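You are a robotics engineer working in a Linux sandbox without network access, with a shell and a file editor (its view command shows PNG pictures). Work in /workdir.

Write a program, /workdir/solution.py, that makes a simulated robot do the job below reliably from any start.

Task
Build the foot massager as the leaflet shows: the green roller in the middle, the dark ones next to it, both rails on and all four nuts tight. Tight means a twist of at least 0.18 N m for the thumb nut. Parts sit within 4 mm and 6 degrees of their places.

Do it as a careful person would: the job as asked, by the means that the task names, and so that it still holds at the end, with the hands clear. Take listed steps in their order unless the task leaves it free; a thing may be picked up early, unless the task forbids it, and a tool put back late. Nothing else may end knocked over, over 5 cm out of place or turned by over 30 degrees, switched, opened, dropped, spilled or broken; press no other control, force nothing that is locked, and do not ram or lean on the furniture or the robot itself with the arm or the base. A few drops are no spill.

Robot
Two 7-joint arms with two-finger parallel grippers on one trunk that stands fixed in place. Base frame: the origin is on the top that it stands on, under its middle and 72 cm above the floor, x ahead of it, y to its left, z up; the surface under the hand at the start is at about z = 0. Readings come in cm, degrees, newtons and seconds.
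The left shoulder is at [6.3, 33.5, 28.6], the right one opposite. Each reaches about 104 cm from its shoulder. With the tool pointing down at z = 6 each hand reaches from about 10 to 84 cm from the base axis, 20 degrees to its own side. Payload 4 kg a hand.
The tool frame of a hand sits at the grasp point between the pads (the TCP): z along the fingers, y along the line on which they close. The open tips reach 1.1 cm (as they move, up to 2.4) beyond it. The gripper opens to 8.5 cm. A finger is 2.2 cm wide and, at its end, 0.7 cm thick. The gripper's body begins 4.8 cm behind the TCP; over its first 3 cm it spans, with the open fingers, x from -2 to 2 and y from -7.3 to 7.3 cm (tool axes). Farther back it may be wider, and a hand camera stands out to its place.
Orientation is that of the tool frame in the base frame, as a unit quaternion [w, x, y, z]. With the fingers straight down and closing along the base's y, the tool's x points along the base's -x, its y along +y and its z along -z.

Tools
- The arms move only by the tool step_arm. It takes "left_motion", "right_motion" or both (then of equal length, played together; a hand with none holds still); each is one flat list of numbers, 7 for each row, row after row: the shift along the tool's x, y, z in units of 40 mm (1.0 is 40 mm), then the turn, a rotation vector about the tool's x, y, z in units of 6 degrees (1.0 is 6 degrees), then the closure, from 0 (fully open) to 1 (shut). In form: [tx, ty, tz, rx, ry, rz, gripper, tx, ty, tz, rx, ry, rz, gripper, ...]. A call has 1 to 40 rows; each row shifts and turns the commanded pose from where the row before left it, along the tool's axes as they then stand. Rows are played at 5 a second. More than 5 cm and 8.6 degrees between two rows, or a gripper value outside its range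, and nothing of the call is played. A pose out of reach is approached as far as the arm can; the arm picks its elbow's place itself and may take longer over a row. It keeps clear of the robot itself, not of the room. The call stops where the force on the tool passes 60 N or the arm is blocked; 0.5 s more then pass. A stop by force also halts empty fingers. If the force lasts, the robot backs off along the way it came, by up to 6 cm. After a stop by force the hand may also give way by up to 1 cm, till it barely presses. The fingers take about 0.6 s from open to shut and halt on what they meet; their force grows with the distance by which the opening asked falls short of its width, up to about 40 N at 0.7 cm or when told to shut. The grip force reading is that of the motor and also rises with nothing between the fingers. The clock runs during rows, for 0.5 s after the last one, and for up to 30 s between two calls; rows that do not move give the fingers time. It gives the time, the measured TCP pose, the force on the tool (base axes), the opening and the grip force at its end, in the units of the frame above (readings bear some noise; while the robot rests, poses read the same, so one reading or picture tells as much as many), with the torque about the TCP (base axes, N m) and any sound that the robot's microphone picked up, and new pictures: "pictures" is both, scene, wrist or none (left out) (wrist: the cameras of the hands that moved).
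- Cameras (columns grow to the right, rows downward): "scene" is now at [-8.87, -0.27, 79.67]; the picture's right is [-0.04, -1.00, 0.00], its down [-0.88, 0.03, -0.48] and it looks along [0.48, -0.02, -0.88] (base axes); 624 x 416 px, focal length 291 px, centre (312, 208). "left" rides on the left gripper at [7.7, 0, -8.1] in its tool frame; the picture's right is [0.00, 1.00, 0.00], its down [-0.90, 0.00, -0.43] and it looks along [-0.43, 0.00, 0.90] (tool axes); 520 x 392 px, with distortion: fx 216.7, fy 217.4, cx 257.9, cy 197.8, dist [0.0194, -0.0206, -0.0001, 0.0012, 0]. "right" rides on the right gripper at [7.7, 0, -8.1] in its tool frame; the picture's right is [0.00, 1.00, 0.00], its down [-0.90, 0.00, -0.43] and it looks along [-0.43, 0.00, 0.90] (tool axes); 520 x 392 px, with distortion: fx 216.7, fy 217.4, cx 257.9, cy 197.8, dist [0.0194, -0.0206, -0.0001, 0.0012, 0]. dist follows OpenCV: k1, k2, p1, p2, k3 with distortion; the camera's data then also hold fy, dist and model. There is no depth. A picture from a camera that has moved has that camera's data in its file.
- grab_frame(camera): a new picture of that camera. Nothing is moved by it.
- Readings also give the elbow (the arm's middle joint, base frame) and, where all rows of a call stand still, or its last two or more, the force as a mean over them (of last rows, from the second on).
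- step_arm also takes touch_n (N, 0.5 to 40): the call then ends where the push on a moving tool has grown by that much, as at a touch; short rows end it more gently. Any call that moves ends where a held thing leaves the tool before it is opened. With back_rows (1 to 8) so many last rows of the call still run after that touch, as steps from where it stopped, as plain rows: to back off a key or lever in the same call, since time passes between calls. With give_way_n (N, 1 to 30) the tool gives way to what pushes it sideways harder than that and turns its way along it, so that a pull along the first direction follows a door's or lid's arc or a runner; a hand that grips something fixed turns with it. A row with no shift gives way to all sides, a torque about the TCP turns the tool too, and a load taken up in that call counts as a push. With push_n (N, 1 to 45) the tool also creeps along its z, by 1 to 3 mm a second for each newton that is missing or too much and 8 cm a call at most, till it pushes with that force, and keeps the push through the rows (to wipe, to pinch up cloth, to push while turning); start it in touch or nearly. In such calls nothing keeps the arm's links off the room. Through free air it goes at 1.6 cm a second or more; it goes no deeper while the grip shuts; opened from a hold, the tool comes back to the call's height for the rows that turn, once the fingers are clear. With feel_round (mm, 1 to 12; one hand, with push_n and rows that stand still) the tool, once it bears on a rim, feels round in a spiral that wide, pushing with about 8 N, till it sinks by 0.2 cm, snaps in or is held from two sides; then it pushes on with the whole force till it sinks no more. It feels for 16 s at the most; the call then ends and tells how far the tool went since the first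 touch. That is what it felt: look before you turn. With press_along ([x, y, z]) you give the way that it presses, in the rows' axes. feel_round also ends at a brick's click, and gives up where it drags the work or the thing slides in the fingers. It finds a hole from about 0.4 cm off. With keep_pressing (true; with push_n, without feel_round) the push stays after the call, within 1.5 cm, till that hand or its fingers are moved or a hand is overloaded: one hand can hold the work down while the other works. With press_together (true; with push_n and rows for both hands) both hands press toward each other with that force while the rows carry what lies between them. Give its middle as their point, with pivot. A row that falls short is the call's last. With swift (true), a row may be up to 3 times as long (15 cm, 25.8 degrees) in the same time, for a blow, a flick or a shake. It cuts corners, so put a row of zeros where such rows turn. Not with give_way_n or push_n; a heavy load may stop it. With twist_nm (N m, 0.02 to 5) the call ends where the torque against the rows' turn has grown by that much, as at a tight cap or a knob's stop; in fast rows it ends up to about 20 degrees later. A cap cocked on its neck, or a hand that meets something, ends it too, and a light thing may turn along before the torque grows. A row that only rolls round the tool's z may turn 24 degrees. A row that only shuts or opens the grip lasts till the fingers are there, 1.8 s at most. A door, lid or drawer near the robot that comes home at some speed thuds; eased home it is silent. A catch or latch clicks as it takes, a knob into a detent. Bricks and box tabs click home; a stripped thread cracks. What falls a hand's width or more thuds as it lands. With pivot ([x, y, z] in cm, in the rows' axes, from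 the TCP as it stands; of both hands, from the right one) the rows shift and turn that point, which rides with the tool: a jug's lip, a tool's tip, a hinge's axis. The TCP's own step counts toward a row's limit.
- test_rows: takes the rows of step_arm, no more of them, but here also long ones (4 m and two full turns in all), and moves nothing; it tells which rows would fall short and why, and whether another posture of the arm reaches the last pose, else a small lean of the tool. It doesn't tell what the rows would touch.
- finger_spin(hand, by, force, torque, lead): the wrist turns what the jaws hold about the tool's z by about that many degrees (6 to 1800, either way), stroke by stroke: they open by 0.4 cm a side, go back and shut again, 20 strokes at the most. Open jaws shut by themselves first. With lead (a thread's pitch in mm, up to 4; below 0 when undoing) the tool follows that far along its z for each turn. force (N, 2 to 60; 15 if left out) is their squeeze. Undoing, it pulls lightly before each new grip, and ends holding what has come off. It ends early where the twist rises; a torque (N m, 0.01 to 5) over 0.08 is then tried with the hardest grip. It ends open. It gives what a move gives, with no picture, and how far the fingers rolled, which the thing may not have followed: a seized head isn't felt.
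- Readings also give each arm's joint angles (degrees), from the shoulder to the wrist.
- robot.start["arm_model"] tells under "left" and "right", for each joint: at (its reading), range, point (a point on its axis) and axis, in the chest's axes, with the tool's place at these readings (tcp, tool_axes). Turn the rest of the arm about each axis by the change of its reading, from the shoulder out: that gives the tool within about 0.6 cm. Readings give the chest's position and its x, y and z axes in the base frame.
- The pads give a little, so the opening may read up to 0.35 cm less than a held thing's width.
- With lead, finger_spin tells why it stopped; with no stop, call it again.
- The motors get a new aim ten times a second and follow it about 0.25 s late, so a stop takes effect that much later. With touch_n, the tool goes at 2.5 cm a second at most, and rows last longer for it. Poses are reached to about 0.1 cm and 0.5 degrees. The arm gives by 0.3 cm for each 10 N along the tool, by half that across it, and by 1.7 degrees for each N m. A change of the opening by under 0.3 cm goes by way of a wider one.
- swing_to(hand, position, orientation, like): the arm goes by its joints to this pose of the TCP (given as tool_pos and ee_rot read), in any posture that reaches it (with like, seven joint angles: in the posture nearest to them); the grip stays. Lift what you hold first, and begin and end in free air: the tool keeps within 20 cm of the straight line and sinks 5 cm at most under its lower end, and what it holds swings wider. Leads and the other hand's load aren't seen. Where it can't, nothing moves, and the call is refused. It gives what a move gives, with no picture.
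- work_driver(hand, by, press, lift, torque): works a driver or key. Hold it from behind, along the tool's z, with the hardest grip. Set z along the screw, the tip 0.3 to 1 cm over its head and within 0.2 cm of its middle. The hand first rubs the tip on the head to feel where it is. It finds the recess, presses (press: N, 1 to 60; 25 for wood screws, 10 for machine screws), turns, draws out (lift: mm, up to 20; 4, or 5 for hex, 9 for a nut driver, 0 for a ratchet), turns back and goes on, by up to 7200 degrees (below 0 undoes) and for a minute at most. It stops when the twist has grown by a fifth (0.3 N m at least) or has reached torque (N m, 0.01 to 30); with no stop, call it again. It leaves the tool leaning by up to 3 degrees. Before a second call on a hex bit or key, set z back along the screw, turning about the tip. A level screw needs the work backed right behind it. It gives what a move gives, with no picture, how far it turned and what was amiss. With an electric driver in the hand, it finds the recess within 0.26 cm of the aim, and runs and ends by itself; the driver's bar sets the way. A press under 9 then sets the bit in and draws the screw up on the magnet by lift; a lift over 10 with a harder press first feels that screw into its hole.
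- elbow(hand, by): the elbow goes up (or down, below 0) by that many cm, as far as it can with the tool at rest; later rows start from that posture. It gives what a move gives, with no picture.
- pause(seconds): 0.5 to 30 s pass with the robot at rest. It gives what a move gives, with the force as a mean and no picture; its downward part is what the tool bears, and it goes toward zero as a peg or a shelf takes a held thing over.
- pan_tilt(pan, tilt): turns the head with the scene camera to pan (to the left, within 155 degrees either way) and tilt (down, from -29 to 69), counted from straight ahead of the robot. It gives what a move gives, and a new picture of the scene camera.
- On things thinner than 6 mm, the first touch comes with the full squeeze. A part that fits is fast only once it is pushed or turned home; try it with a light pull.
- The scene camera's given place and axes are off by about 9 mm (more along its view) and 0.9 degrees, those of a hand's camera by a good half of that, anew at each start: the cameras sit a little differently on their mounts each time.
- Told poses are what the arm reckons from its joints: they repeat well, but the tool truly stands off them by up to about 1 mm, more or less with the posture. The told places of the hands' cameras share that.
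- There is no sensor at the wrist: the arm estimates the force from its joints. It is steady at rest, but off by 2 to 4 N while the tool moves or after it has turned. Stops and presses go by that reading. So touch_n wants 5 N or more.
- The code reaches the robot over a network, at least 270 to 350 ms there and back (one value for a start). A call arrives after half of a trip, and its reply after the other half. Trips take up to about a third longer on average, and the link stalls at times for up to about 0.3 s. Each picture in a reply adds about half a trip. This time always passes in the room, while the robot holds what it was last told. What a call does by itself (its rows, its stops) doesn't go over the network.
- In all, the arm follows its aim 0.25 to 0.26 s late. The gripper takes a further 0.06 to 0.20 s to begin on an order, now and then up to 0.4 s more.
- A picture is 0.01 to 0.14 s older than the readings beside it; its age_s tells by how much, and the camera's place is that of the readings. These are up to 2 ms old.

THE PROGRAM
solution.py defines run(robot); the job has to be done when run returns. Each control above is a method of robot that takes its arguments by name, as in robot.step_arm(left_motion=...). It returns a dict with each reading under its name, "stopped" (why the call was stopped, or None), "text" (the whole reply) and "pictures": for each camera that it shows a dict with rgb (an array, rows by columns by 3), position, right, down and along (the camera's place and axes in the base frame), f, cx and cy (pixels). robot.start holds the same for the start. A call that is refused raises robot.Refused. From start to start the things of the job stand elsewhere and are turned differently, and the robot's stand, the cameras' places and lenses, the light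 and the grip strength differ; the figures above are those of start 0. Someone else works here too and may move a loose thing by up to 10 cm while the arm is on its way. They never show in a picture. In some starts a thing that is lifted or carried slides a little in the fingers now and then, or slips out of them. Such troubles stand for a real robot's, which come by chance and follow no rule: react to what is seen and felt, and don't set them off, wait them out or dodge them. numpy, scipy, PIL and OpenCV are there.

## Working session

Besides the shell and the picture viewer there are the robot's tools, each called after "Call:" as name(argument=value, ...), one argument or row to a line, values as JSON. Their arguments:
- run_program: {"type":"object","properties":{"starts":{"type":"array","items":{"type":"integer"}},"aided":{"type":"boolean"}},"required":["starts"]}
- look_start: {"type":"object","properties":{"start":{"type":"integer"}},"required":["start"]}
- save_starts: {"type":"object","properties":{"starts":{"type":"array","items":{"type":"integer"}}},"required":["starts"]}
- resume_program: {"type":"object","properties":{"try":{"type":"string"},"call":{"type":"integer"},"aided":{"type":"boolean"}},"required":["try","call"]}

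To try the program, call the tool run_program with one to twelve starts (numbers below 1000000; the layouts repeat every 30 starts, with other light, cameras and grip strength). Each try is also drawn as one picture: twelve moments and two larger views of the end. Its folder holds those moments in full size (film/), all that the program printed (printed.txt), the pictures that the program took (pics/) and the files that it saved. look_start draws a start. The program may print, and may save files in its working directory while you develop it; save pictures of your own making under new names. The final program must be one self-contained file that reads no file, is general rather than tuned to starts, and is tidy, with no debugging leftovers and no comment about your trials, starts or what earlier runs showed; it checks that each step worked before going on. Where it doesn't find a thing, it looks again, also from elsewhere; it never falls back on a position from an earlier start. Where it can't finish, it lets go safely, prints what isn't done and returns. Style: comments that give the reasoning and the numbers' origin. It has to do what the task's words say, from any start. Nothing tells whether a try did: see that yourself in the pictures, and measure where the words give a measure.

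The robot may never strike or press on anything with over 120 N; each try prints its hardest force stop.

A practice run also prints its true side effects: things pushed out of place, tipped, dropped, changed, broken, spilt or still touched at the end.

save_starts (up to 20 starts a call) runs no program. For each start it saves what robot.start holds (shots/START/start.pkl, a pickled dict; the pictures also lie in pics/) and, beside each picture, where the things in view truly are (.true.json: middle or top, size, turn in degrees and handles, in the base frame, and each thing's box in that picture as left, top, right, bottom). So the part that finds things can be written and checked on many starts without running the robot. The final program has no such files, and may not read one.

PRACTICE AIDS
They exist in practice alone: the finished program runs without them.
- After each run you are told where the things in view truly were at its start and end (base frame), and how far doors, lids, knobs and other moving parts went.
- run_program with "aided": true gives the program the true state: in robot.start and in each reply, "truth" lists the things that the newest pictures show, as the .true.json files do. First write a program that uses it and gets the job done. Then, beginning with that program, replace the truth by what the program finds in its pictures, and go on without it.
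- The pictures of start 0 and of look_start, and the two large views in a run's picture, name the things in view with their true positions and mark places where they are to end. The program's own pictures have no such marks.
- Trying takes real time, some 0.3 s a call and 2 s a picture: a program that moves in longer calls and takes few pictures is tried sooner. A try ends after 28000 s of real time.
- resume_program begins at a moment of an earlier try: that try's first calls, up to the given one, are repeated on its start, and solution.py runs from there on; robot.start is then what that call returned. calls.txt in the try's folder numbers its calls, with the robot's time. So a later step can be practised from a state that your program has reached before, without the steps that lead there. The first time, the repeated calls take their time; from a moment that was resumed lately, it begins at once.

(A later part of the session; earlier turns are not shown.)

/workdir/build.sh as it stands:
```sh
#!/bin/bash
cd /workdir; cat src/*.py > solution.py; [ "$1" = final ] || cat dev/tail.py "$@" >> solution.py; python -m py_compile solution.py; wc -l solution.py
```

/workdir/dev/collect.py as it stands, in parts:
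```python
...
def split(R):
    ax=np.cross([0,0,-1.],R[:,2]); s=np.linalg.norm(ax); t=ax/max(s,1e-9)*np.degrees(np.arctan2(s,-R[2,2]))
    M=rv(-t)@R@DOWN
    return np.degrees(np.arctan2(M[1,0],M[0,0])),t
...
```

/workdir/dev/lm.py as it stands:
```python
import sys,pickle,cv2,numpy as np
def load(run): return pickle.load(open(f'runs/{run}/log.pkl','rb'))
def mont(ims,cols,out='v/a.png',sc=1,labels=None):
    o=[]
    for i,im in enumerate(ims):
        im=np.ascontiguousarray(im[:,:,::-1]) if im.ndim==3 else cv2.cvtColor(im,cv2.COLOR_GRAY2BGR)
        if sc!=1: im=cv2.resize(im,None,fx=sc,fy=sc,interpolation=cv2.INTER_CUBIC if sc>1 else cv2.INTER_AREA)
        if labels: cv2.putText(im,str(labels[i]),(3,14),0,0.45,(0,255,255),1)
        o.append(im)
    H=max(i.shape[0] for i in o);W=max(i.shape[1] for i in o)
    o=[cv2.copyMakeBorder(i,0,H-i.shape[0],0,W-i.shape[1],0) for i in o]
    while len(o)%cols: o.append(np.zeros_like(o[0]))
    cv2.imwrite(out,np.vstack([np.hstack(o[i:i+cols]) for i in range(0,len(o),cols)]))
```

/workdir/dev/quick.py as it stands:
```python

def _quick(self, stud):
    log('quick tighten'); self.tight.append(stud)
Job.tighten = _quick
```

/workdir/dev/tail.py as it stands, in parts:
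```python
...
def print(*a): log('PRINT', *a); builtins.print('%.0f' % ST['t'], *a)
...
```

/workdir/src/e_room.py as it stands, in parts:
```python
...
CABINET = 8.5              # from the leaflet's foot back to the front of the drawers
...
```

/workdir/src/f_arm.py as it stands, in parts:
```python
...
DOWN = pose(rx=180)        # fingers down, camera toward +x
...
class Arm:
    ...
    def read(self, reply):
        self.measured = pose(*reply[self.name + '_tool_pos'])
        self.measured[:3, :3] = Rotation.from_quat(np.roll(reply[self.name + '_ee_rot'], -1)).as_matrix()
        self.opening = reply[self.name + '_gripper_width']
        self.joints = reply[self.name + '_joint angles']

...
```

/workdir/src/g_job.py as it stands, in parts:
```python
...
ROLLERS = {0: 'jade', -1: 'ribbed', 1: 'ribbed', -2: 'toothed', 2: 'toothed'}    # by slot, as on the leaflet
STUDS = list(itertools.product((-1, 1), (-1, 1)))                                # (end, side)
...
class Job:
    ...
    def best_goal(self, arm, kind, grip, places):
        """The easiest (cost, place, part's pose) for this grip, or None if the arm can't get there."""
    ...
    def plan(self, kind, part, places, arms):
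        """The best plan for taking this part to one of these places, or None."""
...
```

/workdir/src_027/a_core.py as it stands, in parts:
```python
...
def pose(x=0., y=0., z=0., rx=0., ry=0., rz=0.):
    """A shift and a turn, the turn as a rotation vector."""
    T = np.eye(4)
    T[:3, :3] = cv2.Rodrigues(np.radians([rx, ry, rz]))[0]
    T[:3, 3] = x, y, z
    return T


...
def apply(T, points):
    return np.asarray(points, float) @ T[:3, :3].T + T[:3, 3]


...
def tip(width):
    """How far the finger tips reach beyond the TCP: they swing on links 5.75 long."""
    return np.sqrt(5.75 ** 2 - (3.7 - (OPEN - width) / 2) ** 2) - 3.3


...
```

```bash
cd /workdir && for f in $(grep -l "leant" runs/*/log.txt); do echo == $f; grep "leant" $f | sed -E "s/CALL step_arm//; s/stopped in row [0-9]+ \(\w+ hand\): the force on the tool changed[^{]*//" | cut -c1-330 | head -6; done; echo; cat runs/02[2-7]*/log.txt | grep CALL | grep -o "'[^']*': " | sed -E 's/[0-9.]+/N/g' | sort | uniq -c | sort -rn | head -40
```

```text
== runs/023_start121/log.txt
 238  691.4    {'pictures': 'none'} None {'the right forearm leant on something, up to 26 N': ''} [38.17, -3.75, 16.01] [29.7, 40.3, -6.5, 81.6, -8.8, 78.7, -30.2] 2.99
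 239  694.3     {'pictures': 'wrist'} None {'the right forearm leant on something, up to 28 N': ''} [41.89, 28.49, 29.94] [-6.9, 9.3, -16.2, 98.2, 2.5, 73.1, -9.5] 3.59
== runs/023_start123/log.txt
 302 1111.7    {'pictures': 'wrist'} stopped in row 9 (left hand): the arm was blocked (forearm on something outside); the commanded pose is now the measured one {'the left forearm leant on something, up to 60 N': '', 'stops so far': 1, 'stopped in row 9 (left hand)': 'the arm was blocked (forearm on something outside); the comm
 304 1114.8    {'pictures': 'none'} stopped in row 3 (left hand): the arm was blocked (forearm on something outside); the commanded pose is now the measured one {'the left forearm leant on something, up to 61 N': '', 'hardest press of base, trunk or arm so far': '58 N', 'stops so far': 2, 'stopped in row 3 (left hand)': 'the arm
 305 1116.2     {'pictures': 'wrist'} stopped in row 3 (left hand): the arm was blocked (forearm on something outside); the commanded pose is now the measured one {'the left forearm leant on something, up to 58 N': '', 'hardest press of base, trunk or arm so far': '58 N', 'stops so far': 3, 'stopped in row 3 (left hand)': 'the a
 306 1117.9      {'pictures': 'none'} stopped in row 3 (left hand): the arm was blocked (forearm on something outside); the commanded pose is now the measured one {'the left forearm leant on something, up to 67 N': '', 'hardest press of base, trunk or arm so far': '66 N', 'stops so far': 4, 'stopped in row 3 (left hand)': 'the a
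 307 1120.3     CALL swing_to {'hand': 'left', 'position': [42.00831958986452, 46.49676544637541, 28.0], 'orientation': [6.030208312509489e-17, 0.9848077530122081, 0.17364817766693036, 1.0632884247878858e-17], 'like': [-20.0, 10.0, 0.0, 103.0, 0.0, 67.0, 0.0]} stopped (left hand): the arm was blocked (forearm on something outsid
 308 1123.8     {'pictures': 'none'} None {'the left forearm leant on something, up to 6 N': '', 'hardest press of base, trunk or arm so far': '66 N', 'stops so far': 5} [41.84, 28.95, 30.07] [53.8, 10.9, 57.1, 100.2, 170.5, -73.9, -174.8] 5.0
== runs/023_start139/log.txt
 272  880.4     {'pictures': 'wrist'} stopped in row 2 (left hand): the arm was blocked; the commanded pose is now the measured one {'the left forearm leant on something, up to 21 N': '', 'stops so far': 1, 'stopped in row 2 (left hand)': 'the arm was blocked; the commanded pose is now the measured one'} [43.89, 2.66, 14.32] [24
 273  882.0      {'pictures': 'none'} stopped in row 2 (left hand): the arm was blocked (forearm on something outside); the commanded pose is now the measured one {'the left forearm leant on something, up to 57 N': '', 'hardest press of base, trunk or arm so far': '55 N', 'stops so far': 2, 'stopped in row 2 (left hand)': 'the a
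 274  883.5     CALL swing_to {'hand': 'left', 'position': [42.00831958986452, 46.49676544637541, 28.0], 'orientation': [6.030208312509489e-17, 0.9848077530122081, 0.17364817766693036, 1.0632884247878858e-17], 'like': [-20.0, 10.0, 0.0, 103.0, 0.0, 67.0, 0.0]} stopped (left hand): the arm was blocked; the commanded pose is now t
 275  885.9     {'pictures': 'none'} None {'the left forearm leant on something, up to 13 N': '', 'hardest press of base, trunk or arm so far': '55 N', 'stops so far': 3} [41.8, 28.91, 30.06] [-16.5, 9.8, -26.9, 98.2, 4.6, 73.0, -11.6] 3.81
 306 1110.0    {'pictures': 'none'} stopped in row 3 (left hand): the arm was blocked (hand on something outside); the commanded pose is now the measured one {'the left wrist leant on something, up to 61 N': '', 'hardest press of base, trunk or arm so far': '57 N', 'stops so far': 4, 'stopped in row 3 (left hand)': 'the arm was 
 307 1111.5    {'pictures': 'none'} stopped in row 4 (left hand): the arm was blocked (hand on something outside); the commanded pose is now the measured one {'the left wrist leant on something, up to 69 N': '', 'hardest press of base, trunk or arm so far': '68 N', 'stops so far': 5, 'stopped in row 4 (left hand)': 'the arm was 
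== runs/024_start131/log.txt
 325 1084.5     {'pictures': 'wrist'} stopped in row 3 (right hand): the arm was blocked (forearm on something outside); the commanded pose is now the measured one {'the right forearm leant on something, up to 25 N': '', 'stops so far': 1, 'stopped in row 3 (right hand)': 'the arm was blocked (forearm on something outside); the 
== runs/027_start181/log.txt
 290 1383.0    {'pictures': 'none'} stopped in row 2 (left hand): the arm was blocked; the commanded pose is now the measured one {'the left forearm leant on something, up to 21 N': '', 'stops so far': 1, 'stopped in row 2 (left hand)': 'the arm was blocked; the commanded pose is now the measured one'} [42.74, -0.14, 7.56] [7.9,
 291 1384.2     {'pictures': 'none'} None {'the left forearm leant on something, up to 5 N': '', 'stops so far': 1} [42.64, -0.09, 7.5] [7.8, 64.5, -62.0, 78.8, 41.8, 75.5, 110.9] 5.0
 292 1386.0    {'pictures': 'none'} stopped in row 5 (left hand): the arm was blocked (forearm on something outside); the commanded pose is now the measured one {'the left forearm leant on something, up to 53 N': '', 'hardest press of base, trunk or arm so far': '39 N', 'stops so far': 2, 'stopped in row 5 (left hand)': 'the arm
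 293 1387.4    {'pictures': 'none'} stopped in row 3 (left hand): the arm was blocked; the commanded pose is now the measured one {'the left forearm leant on something, up to 30 N': '', 'hardest press of base, trunk or arm so far': '39 N', 'stops so far': 3, 'stopped in row 3 (left hand)': 'the arm was blocked; the commanded pos
 294 1389.6   CALL swing_to {'hand': 'left', 'position': [42.00831958986452, 46.49676544637541, 28.0], 'orientation': [6.030208312509489e-17, 0.9848077530122081, 0.17364817766693036, 1.0632884247878858e-17], 'like': [-20.0, 10.0, 0.0, 103.0, 0.0, 67.0, 0.0]} stopped (left hand): the arm was blocked; the commanded pose is now the
== runs/027_start184/log.txt
 244 1151.2     {'pictures': 'none'} None {'the right forearm leant on something, up to 8 N': ''} [40.0, 3.32, 10.57] [52.1, 61.3, 11.6, 51.3, -6.3, 99.6, 8.3] 2.41
 245 1157.2    {'pictures': 'wrist'} None {'the right forearm leant on something, up to 8 N': ''} [37.58, 6.42, 10.6] [71.6, 34.3, 5.4, 113.1, 58.4, 29.4, 67.1] 2.41

    433 'hand': 
    396 'pictures': 
    389 'stops so far': 
    301 'hardest press of base, trunk or arm so far': 
    292 'strokes': 
    292 'lead': 
    292 'fingers rolled': 
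    292 'by': 
    195 'torque': 
    141 'position': 
    141 'orientation': 
    141 'like': 
     26 'stopped in row N (left hand)': 
     23 'push_n': 
     23 'press_along': 
     23 'feel_round': 
     18 'the left forearm leant on something, up to N N': 
     15 'stopped in row N (right hand)': 
     12 'the right tool went since the first touch': 
     11 'touch_n': 
     11 'the left tool went since the first touch': 
      5 'the right forearm leant on something, up to N N': 
      5 'stopped (left hand)': 
      4 'the left wrist leant on something, up to N N': 
      4 'right hand out of reach, approached as far as the arm can': 
      3 'left hand out of reach, approached as far as the arm can': 
      2 'heard': 
```

```bash
cd /workdir && sed -i 's/^WRIST_ROOM = 7 .*/WRIST_ROOM = 8.5           # the forearm stands out by about 6 round the wrist'"'"'s centre/' src/f_arm.py && grep -n WRIST_ROOM src/*.py && cat > dev/feas.py <<'E'
exec(open('/workdir/dev/lib.py').read())
import os
class R: start=pickle.load(open('/workdir/shots/0/start.pkl','rb'))
def job(run,call=None,guard=True):
    calls=sorted(int(f[:-4]) for f in os.listdir(f'/workdir/runs/{run}/state'))
    own,arms=pickle.load(open(f'/workdir/runs/{run}/state/{call or calls[1]}.pkl','rb'))
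    j=Job(R); j.__dict__.update(own)
    for a,d in zip(j.arms,arms):
        a.__dict__.update(d)
        if guard: a.cabinet=apply(j.leaflet,[CABINET,0,0])
    return j
if __name__=='__main__':
  for d in sorted(glob.glob('/workdir/runs/027_*')+glob.glob('/workdir/runs/022_*')):
    run=d.split('/')[-1]; out=[]
    try: J=[job(run,guard=g) for g in (False,True)]
    except Exception as e: print(run,'no state',e); continue
    lost=[]
    for pitch in (0,-18,18,-30,30,-42,42):
        grip=pose(ry=pitch)@DOWN@pose(z=.3-tip(2.55))
        for k in (0,1):
            for stud in STUDS:
                a,b=[j.best_goal(j.arms[k],'nut',grip,[stud]) for j in J]
                if a and not b: lost.append((pitch,'LR'[k],stud))
    changed=[]
    for kind,known in J[0].loose.items():
        places={'nut':STUDS,'rail':[1,-1]}.get(kind) or [s for s,n in ROLLERS.items() if n==kind]
        for i in range(len(known)):
            a,b=[j.plan(kind,j.loose[kind][i],places,j.arms) for j in J]
            if a and (not b or b.cost>a.cost+.05): changed.append((kind,known[i][:2,3].round(0).tolist(),round(a.cost,1),b and round(b.cost,1),b and round(b.gap,2)))
    print(run,'lost',lost,'changed',changed,flush=True)
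E
timeout 570 python dev/feas.py
```

```text
src/f_arm.py:10:WRIST_ROOM = 8.5           # the forearm stands out by about 6 round the wrist's centre
src/f_arm.py:81:        return shift - [max(0, x + WRIST_ROOM + margin - min(max(abs(y) - 30, 0), 12)), 0, 0]
022_start100 lost [] changed []
022_start104 lost [] changed []
022_start108 lost [] changed []
022_start110 lost [] changed [('nut', [21.0, 31.0], np.float64(4.6), np.float64(4.7), np.float64(0.61))]
022_start111 lost [] changed [('nut', [21.0, 31.0], np.float64(4.6), np.float64(4.6), np.float64(0.55))]
022_start113 lost [] changed []
022_start115 lost [] changed [('nut', [21.0, 31.0], np.float64(4.6), np.float64(4.7), np.float64(0.64))]
022_start116 lost [] changed []
022_start92 lost [] changed []
022_start95 lost [] changed []
022_start98 lost [] changed [('nut', [24.0, -38.0], np.float64(3.8), np.float64(3.9), np.float64(0.53))]
022_start99 lost [] changed [('nut', [21.0, -26.0], np.float64(4.0), np.float64(4.1), np.float64(0.5)), ('nut', [21.0, 31.0], np.float64(4.6), np.float64(4.6), np.float64(0.6))]
027_start181 lost [] changed [('nut', [20.0, -36.0], np.float64(4.8), np.float64(4.9), np.float64(0.49)), ('nut', [21.0, 31.0], np.float64(4.6), np.float64(4.7), np.float64(0.66))]
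027_start183 lost [] changed [('nut', [21.0, 31.0], np.float64(4.6), np.float64(4.8), np.float64(0.6))]
027_start184 lost [] changed []
027_start191 lost [] changed []
027_start195 lost [] changed []
027_start197 lost [] changed [('nut', [21.0, 31.0], np.float64(4.6), np.float64(4.7), np.float64(0.55))]
027_start199 lost [] changed []
027_start202 lost [] changed []
027_start204 lost [] changed [('nut', [21.0, 31.0], np.float64(4.6), np.float64(4.8), np.float64(0.58))]
027_start207 lost [] changed []
027_start208 lost [] changed [('nut', [21.0, 31.0], np.float64(4.6), np.float64(4.6), np.float64(0.58))]
027_start209 lost [] changed [('nut', [21.0, 28.0], np.float64(3.8), np.float64(4.0), np.float64(0.65))]
```

```bash
cd /workdir && sed -n 288,294p runs/027_start181/calls.txt | cut -c1-300; cat runs/027_start181/printed.txt; ./build.sh dev/quick.py dev/drop.py
```

```text
288 1364.8 s step_arm
289 1377.3 s step_arm
290 1383.0 s step_arm
291 1384.2 s step_arm
292 1386.0 s step_arm
293 1387.4 s step_arm
294 1389.6 s swing_to
407 Trying again: the rail slipped out of the fingers.
541 Trying again: the nut slipped out of the fingers.
1383 Trying again: the left arm stopped: stopped in row 2 (left hand): the arm was blocked; the commanded pose is now the measured one.
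1669 The foot massager is built.
1774 solution.py
```

Call:
run_program(
  starts=[123,139,131,121,181,197],
  aided=true,
)

```text
start 123: the program ran to its end; ended at 1009 s after 283 calls; force stops 0; side effects: none; picture: runs/028_start123/film.png
truly, at the start (base frame, cm): massager frame middle [27.1, -0.6, 3.5], turned -82.0 degrees; ribbed roller middle [35.0, 34.4, 2.9], turned -90.0 degrees; toothed roller middle [35.0, 28.2, 2.9], turned -90.0 degrees; ribbed roller middle [35.0, 22.0, 2.9], turned -90.0 degrees; cover rail middle [24.5, 43.3, 1.8], turned 173.0 degrees; toothed roller middle [35.0, -22.0, 2.9], turned -90.0 degrees; jade roller middle [35.0, -28.2, 2.9], turned -90.0 degrees; cover rail middle [29.4, -48.6, 1.1], turned 161.0 degrees; thumb nut middle [21.0, 23.0, 1.4], turned -90.0 degrees; thumb nut middle [21.0, 31.0, 1.4], turned -90.0 degrees; thumb nut middle [18.7, -22.4, 1.4], turned -11.0 degrees; thumb nut middle [25.2, -34.8, 1.4], turned -11.0 degrees; hose washers drawer middle [62.7, -4.6, 37.0], slid to 0.0 (shut 0.0, open 9.0); odds and ends drawer middle [62.7, -13.8, 30.4], slid to 0.0 (shut 0.0, open 9.0); rubber bands drawer middle [62.7, -4.6, 30.4], slid to 0.0 (shut 0.0, open 9.0); flat batteries drawer middle [62.7, 13.8, 30.4], slid to 0.0 (shut 0.0, open 9.0)
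truly, at the end (base frame, cm): massager frame middle [27.0, -0.6, 3.5], turned -82.0 degrees; ribbed roller middle [26.3, 4.9, 4.0], turned -82.0 degrees; toothed roller middle [25.5, 10.4, 4.0], turned -82.0 degrees; ribbed roller middle [27.9, -6.2, 4.0], turned -82.0 degrees; cover rail middle [19.7, -1.7, 5.3], turned -82.0 degrees; toothed roller middle [28.8, -11.7, 4.0], turned -82.0 degrees; jade roller middle [27.1, -0.7, 4.0], turned -82.0 degrees; cover rail middle [34.4, 0.4, 5.3], turned -82.0 degrees; thumb nut middle [35.6, -7.9, 7.2], turned -149.0 degrees; thumb nut middle [18.5, 6.6, 7.2], turned -59.0 degrees; thumb nut middle [33.1, 8.8, 7.2], turned -115.0 degrees; thumb nut middle [21.0, -10.0, 7.2], turned -5.0 degrees; flat batteries drawer middle [62.7, 13.8, 30.4], slid to 0.0 (shut 0.0, open 9.0); odds and ends drawer middle [62.7, -13.8, 30.4], slid to 0.0 (shut 0.0, open 9.0); coat buttons drawer middle [62.7, 13.8, 37.0], slid to 0.0 (shut 0.0, open 9.0); spare batteries drawer middle [62.7, -13.8, 37.0], slid to 0.0 (shut 0.0, open 9.0)
truly, parts that move: hose washers drawer slides from 0 (shut) to 90 (open) mm: 0 at the start, 0 to 0 on the way, 0 at the end; odds and ends drawer slides from 0 (shut) to 90 (open) mm: 0 at the start, 0 to 0 on the way, 0 at the end; rubber bands drawer slides from 0 (shut) to 90 (open) mm: 0 at the start, 0 to 0 on the way, 0 at the end; flat batteries drawer slides from 0 (shut) to 90 (open) mm: 0 at the start, 0 to 0 on the way, 0 at the end; coat buttons drawer slides from 0 (shut) to 90 (open) mm: 0 at the start, 0 to 0 on the way, 0 at the end; spare pegs drawer slides from 0 (shut) to 90 (open) mm: 0 at the start, 0 to 0 on the way, 0 at the end; spare batteries drawer slides from 0 (shut) to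 90 (open) mm: 0 at the start, 0 to 0 on the way, 0 at the end
588 Trying again: the nut slipped out of the fingers.
616 Trying again: the nut is not where it seemed to be.
690 Trying again: the nut is not where it seemed to be.
851 Trying again: the right arm stopped: out of reach.
1008 The foot massager is built.

start 139: the program ran to its end; ended at 2248 s after 406 calls; force stops 0; side effects: none; picture: runs/028_start139/film.png
truly, at the start (base frame, cm): massager frame middle [31.8, -0.9, 3.5], turned -111.0 degrees; ribbed roller middle [40.0, 34.4, 2.9], turned -90.0 degrees; toothed roller middle [40.0, 28.2, 2.9], turned -90.0 degrees; ribbed roller middle [40.0, 22.0, 2.9], turned -90.0 degrees; cover rail middle [36.0, 41.5, 2.2], turned 0.0 degrees; toothed roller middle [40.0, -22.0, 2.9], turned -90.0 degrees; jade roller middle [46.1, -34.7, 2.6], turned -53.0 degrees; cover rail middle [41.2, -46.8, 0.5], turned 178.0 degrees; thumb nut middle [23.2, 20.7, 1.4], turned 135.0 degrees; thumb nut middle [26.0, 31.0, 1.4], turned -90.0 degrees; thumb nut middle [25.4, -25.0, 1.4], turned 75.0 degrees; thumb nut middle [31.3, -40.4, 1.4], turned 72.0 degrees; spare batteries drawer middle [67.7, -13.8, 37.0], slid to 0.0 (shut 0.0, open 9.0); odds and ends drawer middle [67.7, -13.8, 30.4], slid to 0.0 (shut 0.0, open 9.0); green roller tray middle [36.0, 31.5, 1.6], turned -90.0 degrees; hose washers drawer middle [67.7, -4.6, 37.0], slid to 0.0 (shut 0.0, open 9.0)
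truly, at the end (base frame, cm): massager frame middle [31.9, -0.9, 3.5], turned -111.0 degrees; ribbed roller middle [33.9, 4.2, 4.0], turned -111.0 degrees; toothed roller middle [27.9, -11.5, 4.0], turned -111.0 degrees; ribbed roller middle [29.9, -6.2, 4.0], turned -111.0 degrees; cover rail middle [38.8, -3.6, 5.3], turned -111.0 degrees; toothed roller middle [35.9, 9.6, 4.0], turned -111.0 degrees; jade roller middle [31.9, -1.0, 4.0], turned -111.0 degrees; cover rail middle [25.0, 1.7, 5.3], turned -111.0 degrees; thumb nut middle [21.9, -6.1, 7.2], turned 47.0 degrees; thumb nut middle [39.9, 5.0, 4.7], turned -20.0 degrees; thumb nut middle [27.9, 9.6, 7.2], turned 136.0 degrees; thumb nut middle [35.8, -11.4, 7.2], turned 65.0 degrees; green roller tray middle [36.0, 31.5, 1.6], turned -90.0 degrees; green spares tray middle [36.0, -31.5, 1.6], turned -90.0 degrees; flat batteries drawer middle [67.7, 13.8, 30.4], slid to 0.0 (shut 0.0, open 9.0); odds and ends drawer middle [67.7, -13.8, 30.4], slid to 0.0 (shut 0.0, open 9.0)
truly, parts that move: spare batteries drawer slides from 0 (shut) to 90 (open) mm: 0 at the start, 0 to 0 on the way, 0 at the end; odds and ends drawer slides from 0 (shut) to 90 (open) mm: 0 at the start, 0 to 0 on the way, 0 at the end; hose washers drawer slides from 0 (shut) to 90 (open) mm: 0 at the start, 0 to 0 on the way, 0 at the end; flat batteries drawer slides from 0 (shut) to 90 (open) mm: 0 at the start, 0 to 0 on the way, 0 at the end; coat buttons drawer slides from 0 (shut) to 90 (open) mm: 0 at the start, 0 to 0 on the way, 0 at the end; rubber bands drawer slides from 0 (shut) to 90 (open) mm: 0 at the start, 0 to 0 on the way, 0 at the end; spare pegs drawer slides from 0 (shut) to 90 (open) mm: 0 at the start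, 0 to 0 on the way, 0 at the end
204 Trying again: the toothed slipped out of the fingers.
469 Trying again: the rail slipped out of the fingers.
649 Trying again: the nut slipped out of the fingers.
996 Trying again: the left arm stopped: out of reach.
997 While clearing up: the left arm stopped: out of reach.
998 While clearing up: the left arm stopped: out of reach.
1088 Trying again: there is no room for the fingers round the nut.
1270 Trying again: there is no room for the fingers round the nut.
1439 Trying again: there is no room for the fingers round the nut.
1592 Trying again: the fingers did not close on the nut as they should.
1682 Trying again: there is no room for the fingers round the nut.
1838 Trying again: there is no room for the fingers round the nut.
1961 Trying again: there is no room for the fingers round the nut.
2122 Trying again: there is no room for the fingers round the nut.
2218 Trying again: there is no room for the fingers round the nut.
2248 Not done: put on and tighten a nut.

start 131: the program ran to its end; ended at 624 s after 231 calls; force stops 0; side effects: none; picture: runs/028_start131/film.png
truly, at the start (base frame, cm): massager frame middle [28.4, -0.1, 3.5], turned -64.0 degrees; ribbed roller middle [35.0, 34.4, 2.9], turned -90.0 degrees; toothed roller middle [35.0, 28.2, 2.9], turned -90.0 degrees; ribbed roller middle [35.0, 22.0, 2.9], turned -90.0 degrees; cover rail middle [31.0, 41.5, 2.2], turned 0.0 degrees; toothed roller middle [35.0, -22.0, 2.9], turned -90.0 degrees; jade roller middle [35.0, -28.2, 2.9], turned -90.0 degrees; cover rail middle [27.9, -49.3, 1.1], turned -25.0 degrees; thumb nut middle [21.0, 23.0, 1.4], turned -90.0 degrees; thumb nut middle [21.0, 31.0, 1.4], turned -90.0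 degrees; thumb nut middle [18.6, -25.0, 1.4], turned -54.0 degrees; thumb nut middle [25.7, -34.6, 1.4], turned 81.0 degrees; odds and ends drawer middle [62.7, -13.8, 30.4], slid to 0.0 (shut 0.0, open 9.0); rubber bands drawer middle [62.7, -4.6, 30.4], slid to 0.0 (shut 0.0, open 9.0); spare batteries drawer middle [62.7, -13.8, 37.0], slid to 0.0 (shut 0.0, open 9.0); hose washers drawer middle [62.7, -4.6, 37.0], slid to 0.0 (shut 0.0, open 9.0)
truly, at the end (base frame, cm): massager frame middle [28.4, -0.1, 3.5], turned -64.0 degrees; ribbed roller middle [26.1, 5.0, 4.0], turned -64.0 degrees; toothed roller middle [23.7, 10.0, 4.0], turned -65.0 degrees; ribbed roller middle [30.9, -5.1, 4.0], turned -64.0 degrees; cover rail middle [35.2, 3.1, 5.3], turned -64.0 degrees; toothed roller middle [33.3, -10.2, 4.0], turned -64.0 degrees; jade roller middle [28.5, -0.1, 4.0], turned -64.0 degrees; cover rail middle [21.7, -3.3, 5.3], turned 116.0 degrees; thumb nut middle [25.4, -10.9, 7.2], turned -131.0 degrees; thumb nut middle [31.5, 10.7, 7.2], turned -42.0 degrees; thumb nut middle [18.1, 4.3, 7.2], turned -41.0 degrees; thumb nut middle [38.7, -4.5, 7.2], turned 105.0 degrees; odds and ends drawer middle [62.7, -13.8, 30.4], slid to 0.0 (shut 0.0, open 9.0); spare batteries drawer middle [62.7, -13.8, 37.0], slid to 0.0 (shut 0.0, open 9.0); flat batteries drawer middle [62.7, 13.8, 30.4], slid to 0.0 (shut 0.0, open 9.0); coat buttons drawer middle [62.7, 13.8, 37.0], slid to 0.0 (shut 0.0, open 9.0)
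truly, parts that move: odds and ends drawer slides from 0 (shut) to 90 (open) mm: 0 at the start, 0 to 0 on the way, 0 at the end; rubber bands drawer slides from 0 (shut) to 90 (open) mm: 0 at the start, 0 to 0 on the way, 0 at the end; spare batteries drawer slides from 0 (shut) to 90 (open) mm: 0 at the start, 0 to 0 on the way, 0 at the end; hose washers drawer slides from 0 (shut) to 90 (open) mm: 0 at the start, 0 to 0 on the way, 0 at the end; flat batteries drawer slides from 0 (shut) to 90 (open) mm: 0 at the start, 0 to 0 on the way, 0 at the end; coat buttons drawer slides from 0 (shut) to 90 (open) mm: 0 at the start, 0 to 0 on the way, 0 at the end; spare pegs drawer slides from 0 (shut) to 90 (open) mm: 0 at the start, 0 to 0 on the way, 0 at the end
282 Trying again: the rail slipped out of the fingers.
624 The foot massager is built.

start 121: the program ran to its end; ended at 830 s after 274 calls; force stops 0; side effects: none; picture: runs/028_start121/film.png
truly, at the start (base frame, cm): massager frame middle [28.1, -0.1, 3.5], turned -88.0 degrees; ribbed roller middle [35.0, 34.4, 2.9], turned -90.0 degrees; toothed roller middle [35.0, 28.2, 2.9], turned -90.0 degrees; ribbed roller middle [35.0, 22.0, 2.9], turned -90.0 degrees; cover rail middle [31.0, 41.5, 2.2], turned 0.0 degrees; toothed roller middle [35.0, -22.0, 2.9], turned -90.0 degrees; jade roller middle [35.0, -28.2, 2.9], turned -90.0 degrees; cover rail middle [37.6, -44.0, 1.5], turned -113.0 degrees; thumb nut middle [21.0, 23.0, 1.4], turned -90.0 degrees; thumb nut middle [21.0, 31.0, 1.4], turned -90.0 degrees; thumb nut middle [19.6, -16.8, 1.1], turned 124.0 degrees; thumb nut middle [19.9, -36.0, 1.4], turned -16.0 degrees; odds and ends drawer middle [62.7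, -13.8, 30.4], slid to 0.0 (shut 0.0, open 9.0); rubber bands drawer middle [62.7, -4.6, 30.4], slid to 0.0 (shut 0.0, open 9.0); hose washers drawer middle [62.7, -4.6, 37.0], slid to 0.0 (shut 0.0, open 9.0); flat batteries drawer middle [62.7, 13.8, 30.4], slid to 0.0 (shut 0.0, open 9.0)
truly, at the end (base frame, cm): massager frame middle [28.1, -0.1, 3.5], turned -88.0 degrees; ribbed roller middle [28.4, -5.6, 4.0], turned 92.0 degrees; toothed roller middle [27.9, 11.1, 4.0], turned -88.0 degrees; ribbed roller middle [28.0, 5.5, 4.0], turned -88.0 degrees; cover rail middle [35.6, 0.2, 5.3], turned -88.0 degrees; toothed roller middle [28.6, -11.3, 4.0], turned -88.0 degrees; jade roller middle [28.2, -0.1, 4.0], turned -88.0 degrees; cover rail middle [20.8, -0.2, 5.3], turned 92.0 degrees; thumb nut middle [20.5, 8.1, 7.2], turned -31.0 degrees; thumb nut middle [35.8, -8.2, 7.2], turned 45.0 degrees; thumb nut middle [35.3, 8.6, 7.2], turned -54.0 degrees; thumb nut middle [21.0, -8.7, 7.2], turned 23.0 degrees; flat batteries drawer middle [62.7, 13.8, 30.4], slid to 0.0 (shut 0.0, open 9.0); odds and ends drawer middle [62.7, -13.8, 30.4], slid to 0.0 (shut 0.0, open 9.0); coat buttons drawer middle [62.7, 13.8, 37.0], slid to 0.0 (shut 0.0, open 9.0); spare batteries drawer middle [62.7, -13.8, 37.0], slid to 0.0 (shut 0.0, open 9.0)
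truly, parts that move: odds and ends drawer slides from 0 (shut) to 90 (open) mm: 0 at the start, 0 to 0 on the way, 0 at the end; rubber bands drawer slides from 0 (shut) to 90 (open) mm: 0 at the start, 0 to 0 on the way, 0 at the end; hose washers drawer slides from 0 (shut) to 90 (open) mm: 0 at the start, 0 to 0 on the way, 0 at the end; flat batteries drawer slides from 0 (shut) to 90 (open) mm: 0 at the start, 0 to 0 on the way, 0 at the end; coat buttons drawer slides from 0 (shut) to 90 (open) mm: 0 at the start, 0 to 0 on the way, 0 at the end; spare pegs drawer slides from 0 (shut) to 90 (open) mm: 0 at the start, 0 to 0 on the way, 0 at the end; tap washers drawer slides from 0 (shut) to 90 (open) mm: 0 at the start, 0 to 0 on the way, 0 at the end; spare batteries drawer slides from 0 (shut) to 90 (open) mm: 0 at the start, 0 to 0 on the way, 0 at the end
130 Trying again: the ribbed slipped out of the fingers.
527 Trying again: the left arm stopped: out of reach.
644 Trying again: the nut slipped out of the fingers.
769 Trying again: the nut slipped out of the fingers.
829 The foot massager is built.

start 181: the program ran to its end; ended at 944 s after 295 calls; force stops 0; side effects: none; picture: runs/028_start181/film.png
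truly, at the start (base frame, cm): massager frame middle [28.1, -0.1, 3.5], turned -88.0 degrees; ribbed roller middle [35.0, 34.4, 2.9], turned -90.0 degrees; toothed roller middle [35.0, 28.2, 2.9], turned -90.0 degrees; ribbed roller middle [35.0, 22.0, 2.9], turned -90.0 degrees; cover rail middle [31.0, 41.5, 2.2], turned 0.0 degrees; toothed roller middle [35.0, -22.0, 2.9], turned -90.0 degrees; jade roller middle [35.0, -28.2, 2.9], turned -90.0 degrees; cover rail middle [37.6, -44.0, 1.5], turned -113.0 degrees; thumb nut middle [21.0, 23.0, 1.4], turned -90.0 degrees; thumb nut middle [21.0, 31.0, 1.4], turned -90.0 degrees; thumb nut middle [19.6, -16.8, 1.1], turned 124.0 degrees; thumb nut middle [19.9, -36.0, 1.4], turned -16.0 degrees; hose washers drawer middle [62.7, -4.6, 37.0], slid to 0.0 (shut 0.0, open 9.0); rubber bands drawer middle [62.7, -4.6, 30.4], slid to 0.0 (shut 0.0, open 9.0); spare batteries drawer middle [62.7, -13.8, 37.0], slid to 0.0 (shut 0.0, open 9.0); odds and ends drawer middle [62.7, -13.8, 30.4], slid to 0.0 (shut 0.0, open 9.0)
truly, at the end (base frame, cm): massager frame middle [28.1, -0.1, 3.5], turned -88.0 degrees; ribbed roller middle [28.0, 5.5, 4.0], turned -88.0 degrees; toothed roller middle [27.8, 11.1, 4.0], turned -88.0 degrees; ribbed roller middle [28.3, -5.7, 4.0], turned -88.0 degrees; cover rail middle [20.6, -0.4, 5.3], turned -88.0 degrees; toothed roller middle [28.5, -11.3, 4.0], turned -88.0 degrees; jade roller middle [28.2, -0.1, 4.0], turned -88.0 degrees; cover rail middle [35.6, 0.1, 5.3], turned 92.0 degrees; thumb nut middle [35.7, -8.3, 7.2], turned -154.0 degrees; thumb nut middle [20.4, 8.1, 7.2], turned -20.0 degrees; thumb nut middle [35.2, 8.5, 7.2], turned -11.0 degrees; thumb nut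 middle [20.9, -8.7, 7.2], turned 24.0 degrees; flat batteries drawer middle [62.7, 13.8, 30.4], slid to 0.0 (shut 0.0, open 9.0); odds and ends drawer middle [62.7, -13.8, 30.4], slid to 0.0 (shut 0.0, open 9.0); coat buttons drawer middle [62.7, 13.8, 37.0], slid to 0.0 (shut 0.0, open 9.0); spare batteries drawer middle [62.7, -13.8, 37.0], slid to 0.0 (shut 0.0, open 9.0)
truly, parts that move: hose washers drawer slides from 0 (shut) to 90 (open) mm: 0 at the start, 0 to 0 on the way, 0 at the end; rubber bands drawer slides from 0 (shut) to 90 (open) mm: 0 at the start, 0 to 0 on the way, 0 at the end; spare batteries drawer slides from 0 (shut) to 90 (open) mm: 0 at the start, 0 to 0 on the way, 0 at the end; odds and ends drawer slides from 0 (shut) to 90 (open) mm: 0 at the start, 0 to 0 on the way, 0 at the end; flat batteries drawer slides from 0 (shut) to 90 (open) mm: 0 at the start, 0 to 0 on the way, 0 at the end; coat buttons drawer slides from 0 (shut) to 90 (open) mm: 0 at the start, 0 to 0 on the way, 0 at the end; spare pegs drawer slides from 0 (shut) to 90 (open) mm: 0 at the start, 0 to 0 on the way, 0 at the end; tap washers drawer slides from 0 (shut) to 90 (open) mm: 0 at the start, 0 to 0 on the way, 0 at the end
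289 Trying again: the rail slipped out of the fingers.
536 Trying again: the left arm stopped: out of reach.
684 Trying again: the nut slipped out of the fingers.
804 Trying again: the nut slipped out of the fingers.
868 Trying again: the nut slipped out of the fingers.
944 The foot massager is built.

start 197: the program ran to its end; ended at 1464 s after 382 calls; force stops 0; side effects: none; picture: runs/028_start197/film.png
truly, at the start (base frame, cm): massager frame middle [28.5, 0.0, 3.5], turned -90.0 degrees; ribbed roller middle [35.0, 34.4, 2.9], turned -90.0 degrees; toothed roller middle [35.0, 28.2, 2.9], turned -90.0 degrees; ribbed roller middle [35.0, 22.0, 2.9], turned -90.0 degrees; cover rail middle [31.0, 41.5, 2.2], turned 0.0 degrees; toothed roller middle [35.9, -16.8, 1.7], turned -90.0 degrees; jade roller middle [37.4, -33.0, 2.2], turned -80.0 degrees; cover rail middle [25.8, -46.4, 1.4], turned -89.0 degrees; thumb nut middle [21.0, 23.0, 1.4], turned -90.0 degrees; thumb nut middle [21.0, 31.0, 1.4], turned -90.0 degrees; thumb nut middle [23.8, -28.4, 1.4], turned 179.0 degrees; thumb nut middle [20.4, -37.8, 1.4], turned -4.0 degrees; flat batteries drawer middle [62.7, 13.8, 30.4], slid to 0.0 (shut 0.0, open 9.0); coat buttons drawer middle [62.7, 13.8, 37.0], slid to 0.0 (shut 0.0, open 9.0); spare batteries drawer middle [62.7, -13.8, 37.0], slid to 0.0 (shut 0.0, open 9.0); odds and ends drawer middle [62.7, -13.8, 30.4], slid to 0.0 (shut 0.0, open 9.0)
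truly, at the end (base frame, cm): massager frame middle [28.7, -0.4, 3.5], turned -90.0 degrees; ribbed roller middle [28.7, 5.2, 4.0], turned -90.0 degrees; toothed roller middle [28.7, 10.7, 4.0], turned 90.0 degrees; ribbed roller middle [28.8, -6.0, 4.0], turned -90.0 degrees; cover rail middle [36.2, -0.4, 5.3], turned -90.0 degrees; toothed roller middle [28.8, -11.6, 4.0], turned -90.0 degrees; jade roller middle [28.8, -0.4, 4.0], turned -90.0 degrees; cover rail middle [21.3, -0.5, 5.3], turned 90.0 degrees; thumb nut middle [36.2, -8.8, 7.2], turned -156.0 degrees; thumb nut middle [36.1, 8.0, 7.2], turned 154.0 degrees; thumb nut middle [21.3, 7.9, 7.2], turned -157.0 degrees; thumb nut middle [21.4, -8.9, 7.2], turned -68.0 degrees; flat batteries drawer middle [62.7, 13.8, 30.4], slid to 0.0 (shut 0.0, open 9.0); odds and ends drawer middle [62.7, -13.8, 30.4], slid to 0.0 (shut 0.0, open 9.0); coat buttons drawer middle [62.7, 13.8, 37.0], slid to 0.0 (shut 0.0, open 9.0); spare batteries drawer middle [62.7, -13.8, 37.0], slid to 0.0 (shut 0.0, open 9.0)
truly, parts that move: flat batteries drawer slides from 0 (shut) to 90 (open) mm: 0 at the start, 0 to 0 on the way, 0 at the end; coat buttons drawer slides from 0 (shut) to 90 (open) mm: 0 at the start, 0 to 0 on the way, 0 at the end; spare batteries drawer slides from 0 (shut) to 90 (open) mm: 0 at the start, 0 to 0 on the way, 0 at the end; odds and ends drawer slides from 0 (shut) to 90 (open) mm: 0 at the start, 0 to 0 on the way, 0 at the end; spare pegs drawer slides from 0 (shut) to 90 (open) mm: 0 at the start, 0 to 0 on the way, 0 at the end; rubber bands drawer slides from 0 (shut) to 90 (open) mm: 0 at the start, 0 to 0 on the way, 0 at the end; hose washers drawer slides from 0 (shut) to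 90 (open) mm: 0 at the start, 0 to 0 on the way, 0 at the end
481 Trying again: the nut slipped out of the fingers.
617 Trying again: the nut slipped out of the fingers.
683 Trying again: the right arm stopped: out of reach.
1058 Trying again: the fingers met something on their way to the nut.
1104 Trying again: the fingers met something on their way to the nut.
1144 Trying again: the fingers met something on their way to the nut.
1186 Trying again: the fingers met something on their way to the nut.
1244 Trying again: the fingers met something on their way to the nut.
1363 Trying again: the nut slipped out of the fingers.
1464 The foot massager is built.
```

```bash
cd /workdir && grep -c leant runs/028*/log.txt; python dev/wr.py 028; for s in 123 139 121 181 197; do echo == $s; n=$(grep -m1 "out of reach" runs/028_start$s/log.txt | awk '{print $1}'); awk -v a=$((n-5)) -v b=$((n+1)) '$1>=a && $1<=b' runs/028_start$s/log.txt | grep -v "best_fit\|search_" | cut -c1-420 | tail -9; awk -v a=$((n-3)) -v b=$((n+1)) '$1>=a && $1<=b' runs/028_start$s/joints.txt | cut -c1-140; done
```

```text
runs/028_start121/log.txt:0
runs/028_start123/log.txt:2
runs/028_start131/log.txt:0
runs/028_start139/log.txt:0
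runs/028_start181/log.txt:0
runs/028_start197/log.txt:0
028_start121 ('47.00', '-1.50') [(11.2, 257, 7), (14.7, 274, 7), (14.8, 164, 7), (14.8, 181, 7), (14.8, 183, 7), (14.9, 11, 7), (14.9, 25, 7)]
028_start123 ('46.00', '0.00') [(1.8, 253, 7), (11.1, 263, 7), (12.8, 219, 7), (13.2, 234, 7), (13.8, 233, 7), (13.8, 243, 7), (14.0, 244, 7)]
028_start131 ('47.25', '1.50') [(9.8, 203, 7), (9.8, 204, 7), (9.8, 205, 7), (10.0, 210, 7), (10.3, 202, 7), (10.4, 194, 7), (11.0, 190, 7)]
028_start139 ('52.25', '0.50') [(9.2, 362, 7), (13.8, 273, 7), (15.8, 225, 7), (16.1, 372, 7), (16.3, 303, 7), (16.3, 346, 7), (16.4, 359, 7)]
028_start181 ('47.00', '-1.75') [(9.1, 260, 7), (12.5, 258, 7), (12.5, 259, 7), (14.5, 221, 7), (14.5, 231, 7), (14.5, 257, 7), (14.5, 261, 7)]
028_start197 ('46.00', '0.00') [(8.8, 355, 1), (8.9, 354, 1), (9.2, 353, 2), (9.2, 356, 1), (9.2, 357, 1), (9.4, 352, 2), (9.6, 358, 2)]
== 123
 246  770.2   plan [ nut [[-1 1]] [right]] -> 11.1 right <34.53 -3.62 8.65 f6.9 l52> grip[ 1.6  0.   1.8  0.  30.  -0. ] w3.3 gap0.22 
 247  795.4   fit_loose [nut [v100 v101 v102 v103]] -> <35.75 -3.55 6.97 h-167.4 s88.3> TRUE [35.7, -3.5, 6.9] y8.0 t90
 247  795.4   plan [ nut [[-1 1]] [right]] -> 9.1 right <35.44 -2.08 8.92 f102.8 l46> grip[ -1.9   0.    1.6   0.  -42.    0. ] w4.0 gap0.61 
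 248  822.8   fit_loose [nut [v100 v101 v102 v103 v104]] -> <35.73 -3.55 6.97 h-169.1 s89.7> TRUE [35.7, -3.5, 6.9] y8.0 t90
 248  822.8   plan [ nut [[-1 1]] [right]] -> 9.3 right <35.88 -2.10 8.48 f106.9 l44> grip[ -1.6   0.    1.4   0.  -48.    0. ] w4.0 gap0.69 
 249  851.1   CALL step_arm {'pictures': 'none'} None {'right hand out of reach, approached as far as the arm can': 'row 1 (row 1: the arm would meet the other arm; short by 0.6 cm and 3.0 degrees)'} [35.09, 1.92, 12.64] [89.3, 70.0, 63.4, 64.5, -20.2, 98.4, 69.3] 4.04
 249  851.1  PRINT Trying again: the right arm stopped: out of reach.
 249  851.1  > clear_up [] real 1122 cpu 284
 250  852.3   set_fingers [ right 5.04] -> None 5.04
246 step_arm ([32.56, -0.06, 14.27], [46.2, 44.7, -43.2, 98.4, 55.0, 82.5, 23.6], 4.04, [-0.9, 0.8, 0.4]) None
247 step_arm ([29.55, -4.24, 12.7], [69.9, 38.4, -28.3, 141.4, 92.5, 68.5, -175.2], 3.32, [-2.6, -0.7, 1.4]) None
248 step_arm ([34.47, 2.49, 13.33], [49.5, 64.8, -43.3, 63.5, 50.7, 112.0, 11.0], 4.04, [-1.7, -0.5, -0.9]) None
249 step_arm ([35.09, 1.92, 12.64], [89.3, 70.0, 63.4, 64.5, -20.2, 98.4, 69.3], 4.04, [-2.4, 0.0, 0.3]) None
250 step_arm ([35.11, 1.92, 12.66], [89.1, 70.0, 63.2, 64.3, -20.1, 98.6, 69.3], 5.04, [-2.3, -1.3, -0.6]) None
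== 139
 279  987.2   > skirt_frame [ left [-1 1]] real 1346 cpu 361
 279  987.2   > gauge_nut [ left [-1 1]] real 1346 cpu 361
 280  995.6    CALL step_arm {'pictures': 'wrist'} None {'left hand out of reach, approached as far as the arm can': 'row 31 (row 31: joint 7 at its end (1 is at the shoulder); short by 0.4 cm and 4.0 degrees)'} [38.86, 3.18, 10.9] [37.8, 41.4, -42.1, 126.4, -88.9, -64.4, 174.8] 2.41
 280  995.6  PRINT Trying again: the left arm stopped: out of reach.
 280  995.6  > clear_up [] real 1360 cpu 361
 280  995.6   > put_down [ left] real 1360 cpu 361
 281  996.9    CALL step_arm {'pictures': 'none'} None {'left hand out of reach, approached as far as the arm can': 'row 1 (row 1: joint 7 at its end (1 is at the shoulder); short by 0.7 cm and 1.0 degrees)'} [38.86, 3.2, 11.59] [33.6, 42.9, -48.5, 126.4, -88.6, -68.7, 175.5] 2.41
 281  996.9   PRINT While clearing up: the left arm stopped: out of reach.
 281  996.9   > put_down [ left] real 1361 cpu 361
277 step_arm ([39.22, 19.83, 3.22], [15.8, 65.2, -49.8, 100.6, -118.7, -90.1, -5.9], 4.09, [-1.0, -0.6, 2.3]) None
278 step_arm ([39.23, 19.81, 3.25], [15.8, 65.2, -49.8, 100.6, -118.7, -90.1, -5.9], 2.41, [-1.0, -0.4, 2.6]) None
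279 step_arm ([39.25, 19.84, 5.77], [14.8, 62.7, -51.8, 100.7, -120.4, -92.2, -4.7], 2.41, [-1.2, -1.1, -0.4]) None
280 step_arm ([38.86, 3.18, 10.9], [37.8, 41.4, -42.1, 126.4, -88.9, -64.4, 174.8], 2.41, [-1.2, -1.5, -0.3]) None
281 step_arm ([38.86, 3.2, 11.59], [33.6, 42.9, -48.5, 126.4, -88.6, -68.7, 175.5], 2.41, [-1.6, -0.4, -0.9]) None
== 121
 169  516.6   feel [ left] -> 0.00 <19.60 -16.66 3.26 f-90.8 l5> at <19.61 -16.72 3.22 f-90.9 l5>
 170  517.9   set_fingers [ left 0] -> None 2.39
 171  519.5   > skirt_frame [ left [-1 -1]] real 716 cpu 149
 171  519.5   > gauge_nut [ left [-1 -1]] real 716 cpu 149
 172  527.2    CALL step_arm {'pictures': 'wrist'} None {'left hand out of reach, approached as far as the arm can': "row 31 (row 31: the arm would meet the robot's body; short by 2.1 cm and 0.0 degrees)"} [19.0, 3.69, 23.4] [91.5, 18.6, -20.7, 124.2, 51.9, 73.8, 33.9] 2.39
 172  527.2  PRINT Trying again: the left arm stopped: out of reach.
 172  527.2  > clear_up [] real 726 cpu 150
 172  527.2   > put_down [ left] real 726 cpu 150
 173  529.0    free_spot [ left] -> <35.00 23.63 2.26 h90.0 s0.0> 
169 step_arm ([19.61, -16.72, 3.22], [69.9, 44.9, -5.5, 96.4, 3.6, 34.7, 14.3], 4.08, [0.0, -0.7, -1.2]) None
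170 step_arm ([19.61, -16.71, 3.21], [69.9, 44.9, -5.6, 96.4, 3.6, 34.7, 14.3], 2.39, [-0.5, -0.8, -1.3]) None
171 step_arm ([19.63, -16.71, 5.75], [69.6, 42.2, -6.0, 95.7, 3.4, 38.0, 14.3], 2.39, [0.4, -0.5, -2.1]) None
172 step_arm ([19.0, 3.69, 23.4], [91.5, 18.6, -20.7, 124.2, 51.9, 73.8, 33.9], 2.39, [1.9, -1.5, 0.1]) None
173 step_arm ([19.02, 3.66, 26.37], [90.4, 14.8, -21.4, 121.6, 49.7, 77.1, 39.5], 2.39, [2.2, -1.2, -1.1]) None
== 181
 172  524.2   feel [ left] -> 0.00 <19.57 -16.68 3.18 f-90.9 l5> at <19.58 -16.71 3.22 f-90.9 l5>
 173  525.7   set_fingers [ left 0] -> None 2.4
 174  527.5   > skirt_frame [ left [-1 -1]] real 709 cpu 139
 174  527.5   > gauge_nut [ left [-1 -1]] real 709 cpu 139
 175  535.5    CALL step_arm {'pictures': 'wrist'} None {'left hand out of reach, approached as far as the arm can': "row 31 (row 31: the arm would meet the robot's body; short by 2.6 cm and 0.0 degrees)"} [18.95, 3.58, 23.86] [72.9, 22.8, -45.5, 123.5, 55.8, 82.3, 28.2] 2.4
 175  535.5  PRINT Trying again: the left arm stopped: out of reach.
 175  535.5  > clear_up [] real 720 cpu 140
 175  535.5   > put_down [ left] real 720 cpu 140
 176  537.3    free_spot [ left] -> <35.00 21.94 2.18 h90.0 s0.0> 
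172 step_arm ([19.58, -16.71, 3.22], [57.1, 47.8, -26.0, 96.6, 28.5, 37.0, -6.1], 4.05, [-1.3, -0.9, 2.2]) None
173 step_arm ([19.57, -16.69, 3.19], [57.1, 47.8, -25.9, 96.7, 28.6, 36.9, -6.2], 2.4, [-1.7, -1.4, 2.3]) None
174 step_arm ([19.54, -16.75, 5.74], [56.3, 45.4, -27.5, 95.8, 27.1, 40.3, -5.0], 2.4, [0.7, -0.4, 0.7]) None
175 step_arm ([18.95, 3.58, 23.86], [72.9, 22.8, -45.5, 123.5, 55.8, 82.3, 28.2], 2.4, [-2.6, -2.0, 0.6]) None
176 step_arm ([18.88, 3.49, 26.9], [70.8, 18.6, -46.7, 120.6, 53.3, 84.4, 34.4], 2.4, [-0.2, -1.6, 0.2]) None
== 197
 201  656.6   plan [ nut [[-1 -1] [-1 1] [1 -1] [1 1]] [right]] -> 41.9 right <24.10 14.05 2.18 f45.0 l54> grip[  1.2   0.   -1.2   0.  126.   -0. ] w4.0 gap-0.25 
 202  665.6   fit_loose [nut [v77 v78 v79]] -> <24.96 14.96 1.02 f0.0 l0> TRUE [24.9, 14.9, 0.9] y-139.0 t180
 202  665.6   plan [ nut [[-1 -1] [-1 1] [1 -1] [1 1]] [right]] -> 41.9 right <24.11 14.11 2.26 f45.0 l54> grip[  1.2   0.   -1.2   0.  126.   -0. ] w4.0 gap-0.25 
 203  671.5   fit_loose [nut [v77 v78 v79 v80]] -> <24.97 14.98 1.01 f-0.0 l4> TRUE [24.9, 14.9, 0.9] y-139.0 t180
 203  671.5   plan [ nut [[-1 -1] [-1 1] [1 -1] [1 1]] [right]] -> 33.4 right <24.92 15.60 2.76 f89.5 l32> grip[  -0.7    0.    -1.7    0.  -144.     0. ] w4.0 gap-0.06 
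 204  682.8   CALL step_arm {'pictures': 'wrist'} None {'right hand out of reach, approached as far as the arm can': 'row 13 (row 13: joint 6, 7 at its end (1 is at the shoulder); short by 0.4 cm and 3.0 degrees)'} [23.18, 17.25, 4.5] [63.3, 83.8, -65.9, 34.5, -115.8, -116.8, 175.7] 4.08
 204  682.8  PRINT Trying again: the right arm stopped: out of reach.
 204  682.8  > clear_up [] real 962 cpu 223
 205  684.4   set_fingers [ right 5.08] -> None 5.09
201 step_arm ([25.95, 17.22, 9.69], [57.1, 54.6, -27.3, 66.2, 23.6, 76.9, 5.7], 4.08, [-0.6, -0.8, 0.0]) None
202 step_arm ([21.25, 11.12, 7.53], [104.2, 51.0, 9.4, 141.3, -44.6, -59.3, -17.2], 4.32, [8.0, 8.5, 22.2]) None
203 step_arm ([21.09, 11.12, 7.5], [103.4, 50.8, 8.9, 141.7, -43.5, -59.7, -16.9], 4.37, [15.5, 13.7, 33.7]) None
204 step_arm ([23.18, 17.25, 4.5], [63.3, 83.8, -65.9, 34.5, -115.8, -116.8, 175.7], 4.08, [0.4, 0.4, 2.1]) None
205 step_arm ([23.23, 17.28, 4.49], [63.3, 83.8, -65.9, 34.5, -115.8, -116.7, 175.6], 5.09, [-0.3, -0.7, 2.0]) None
```

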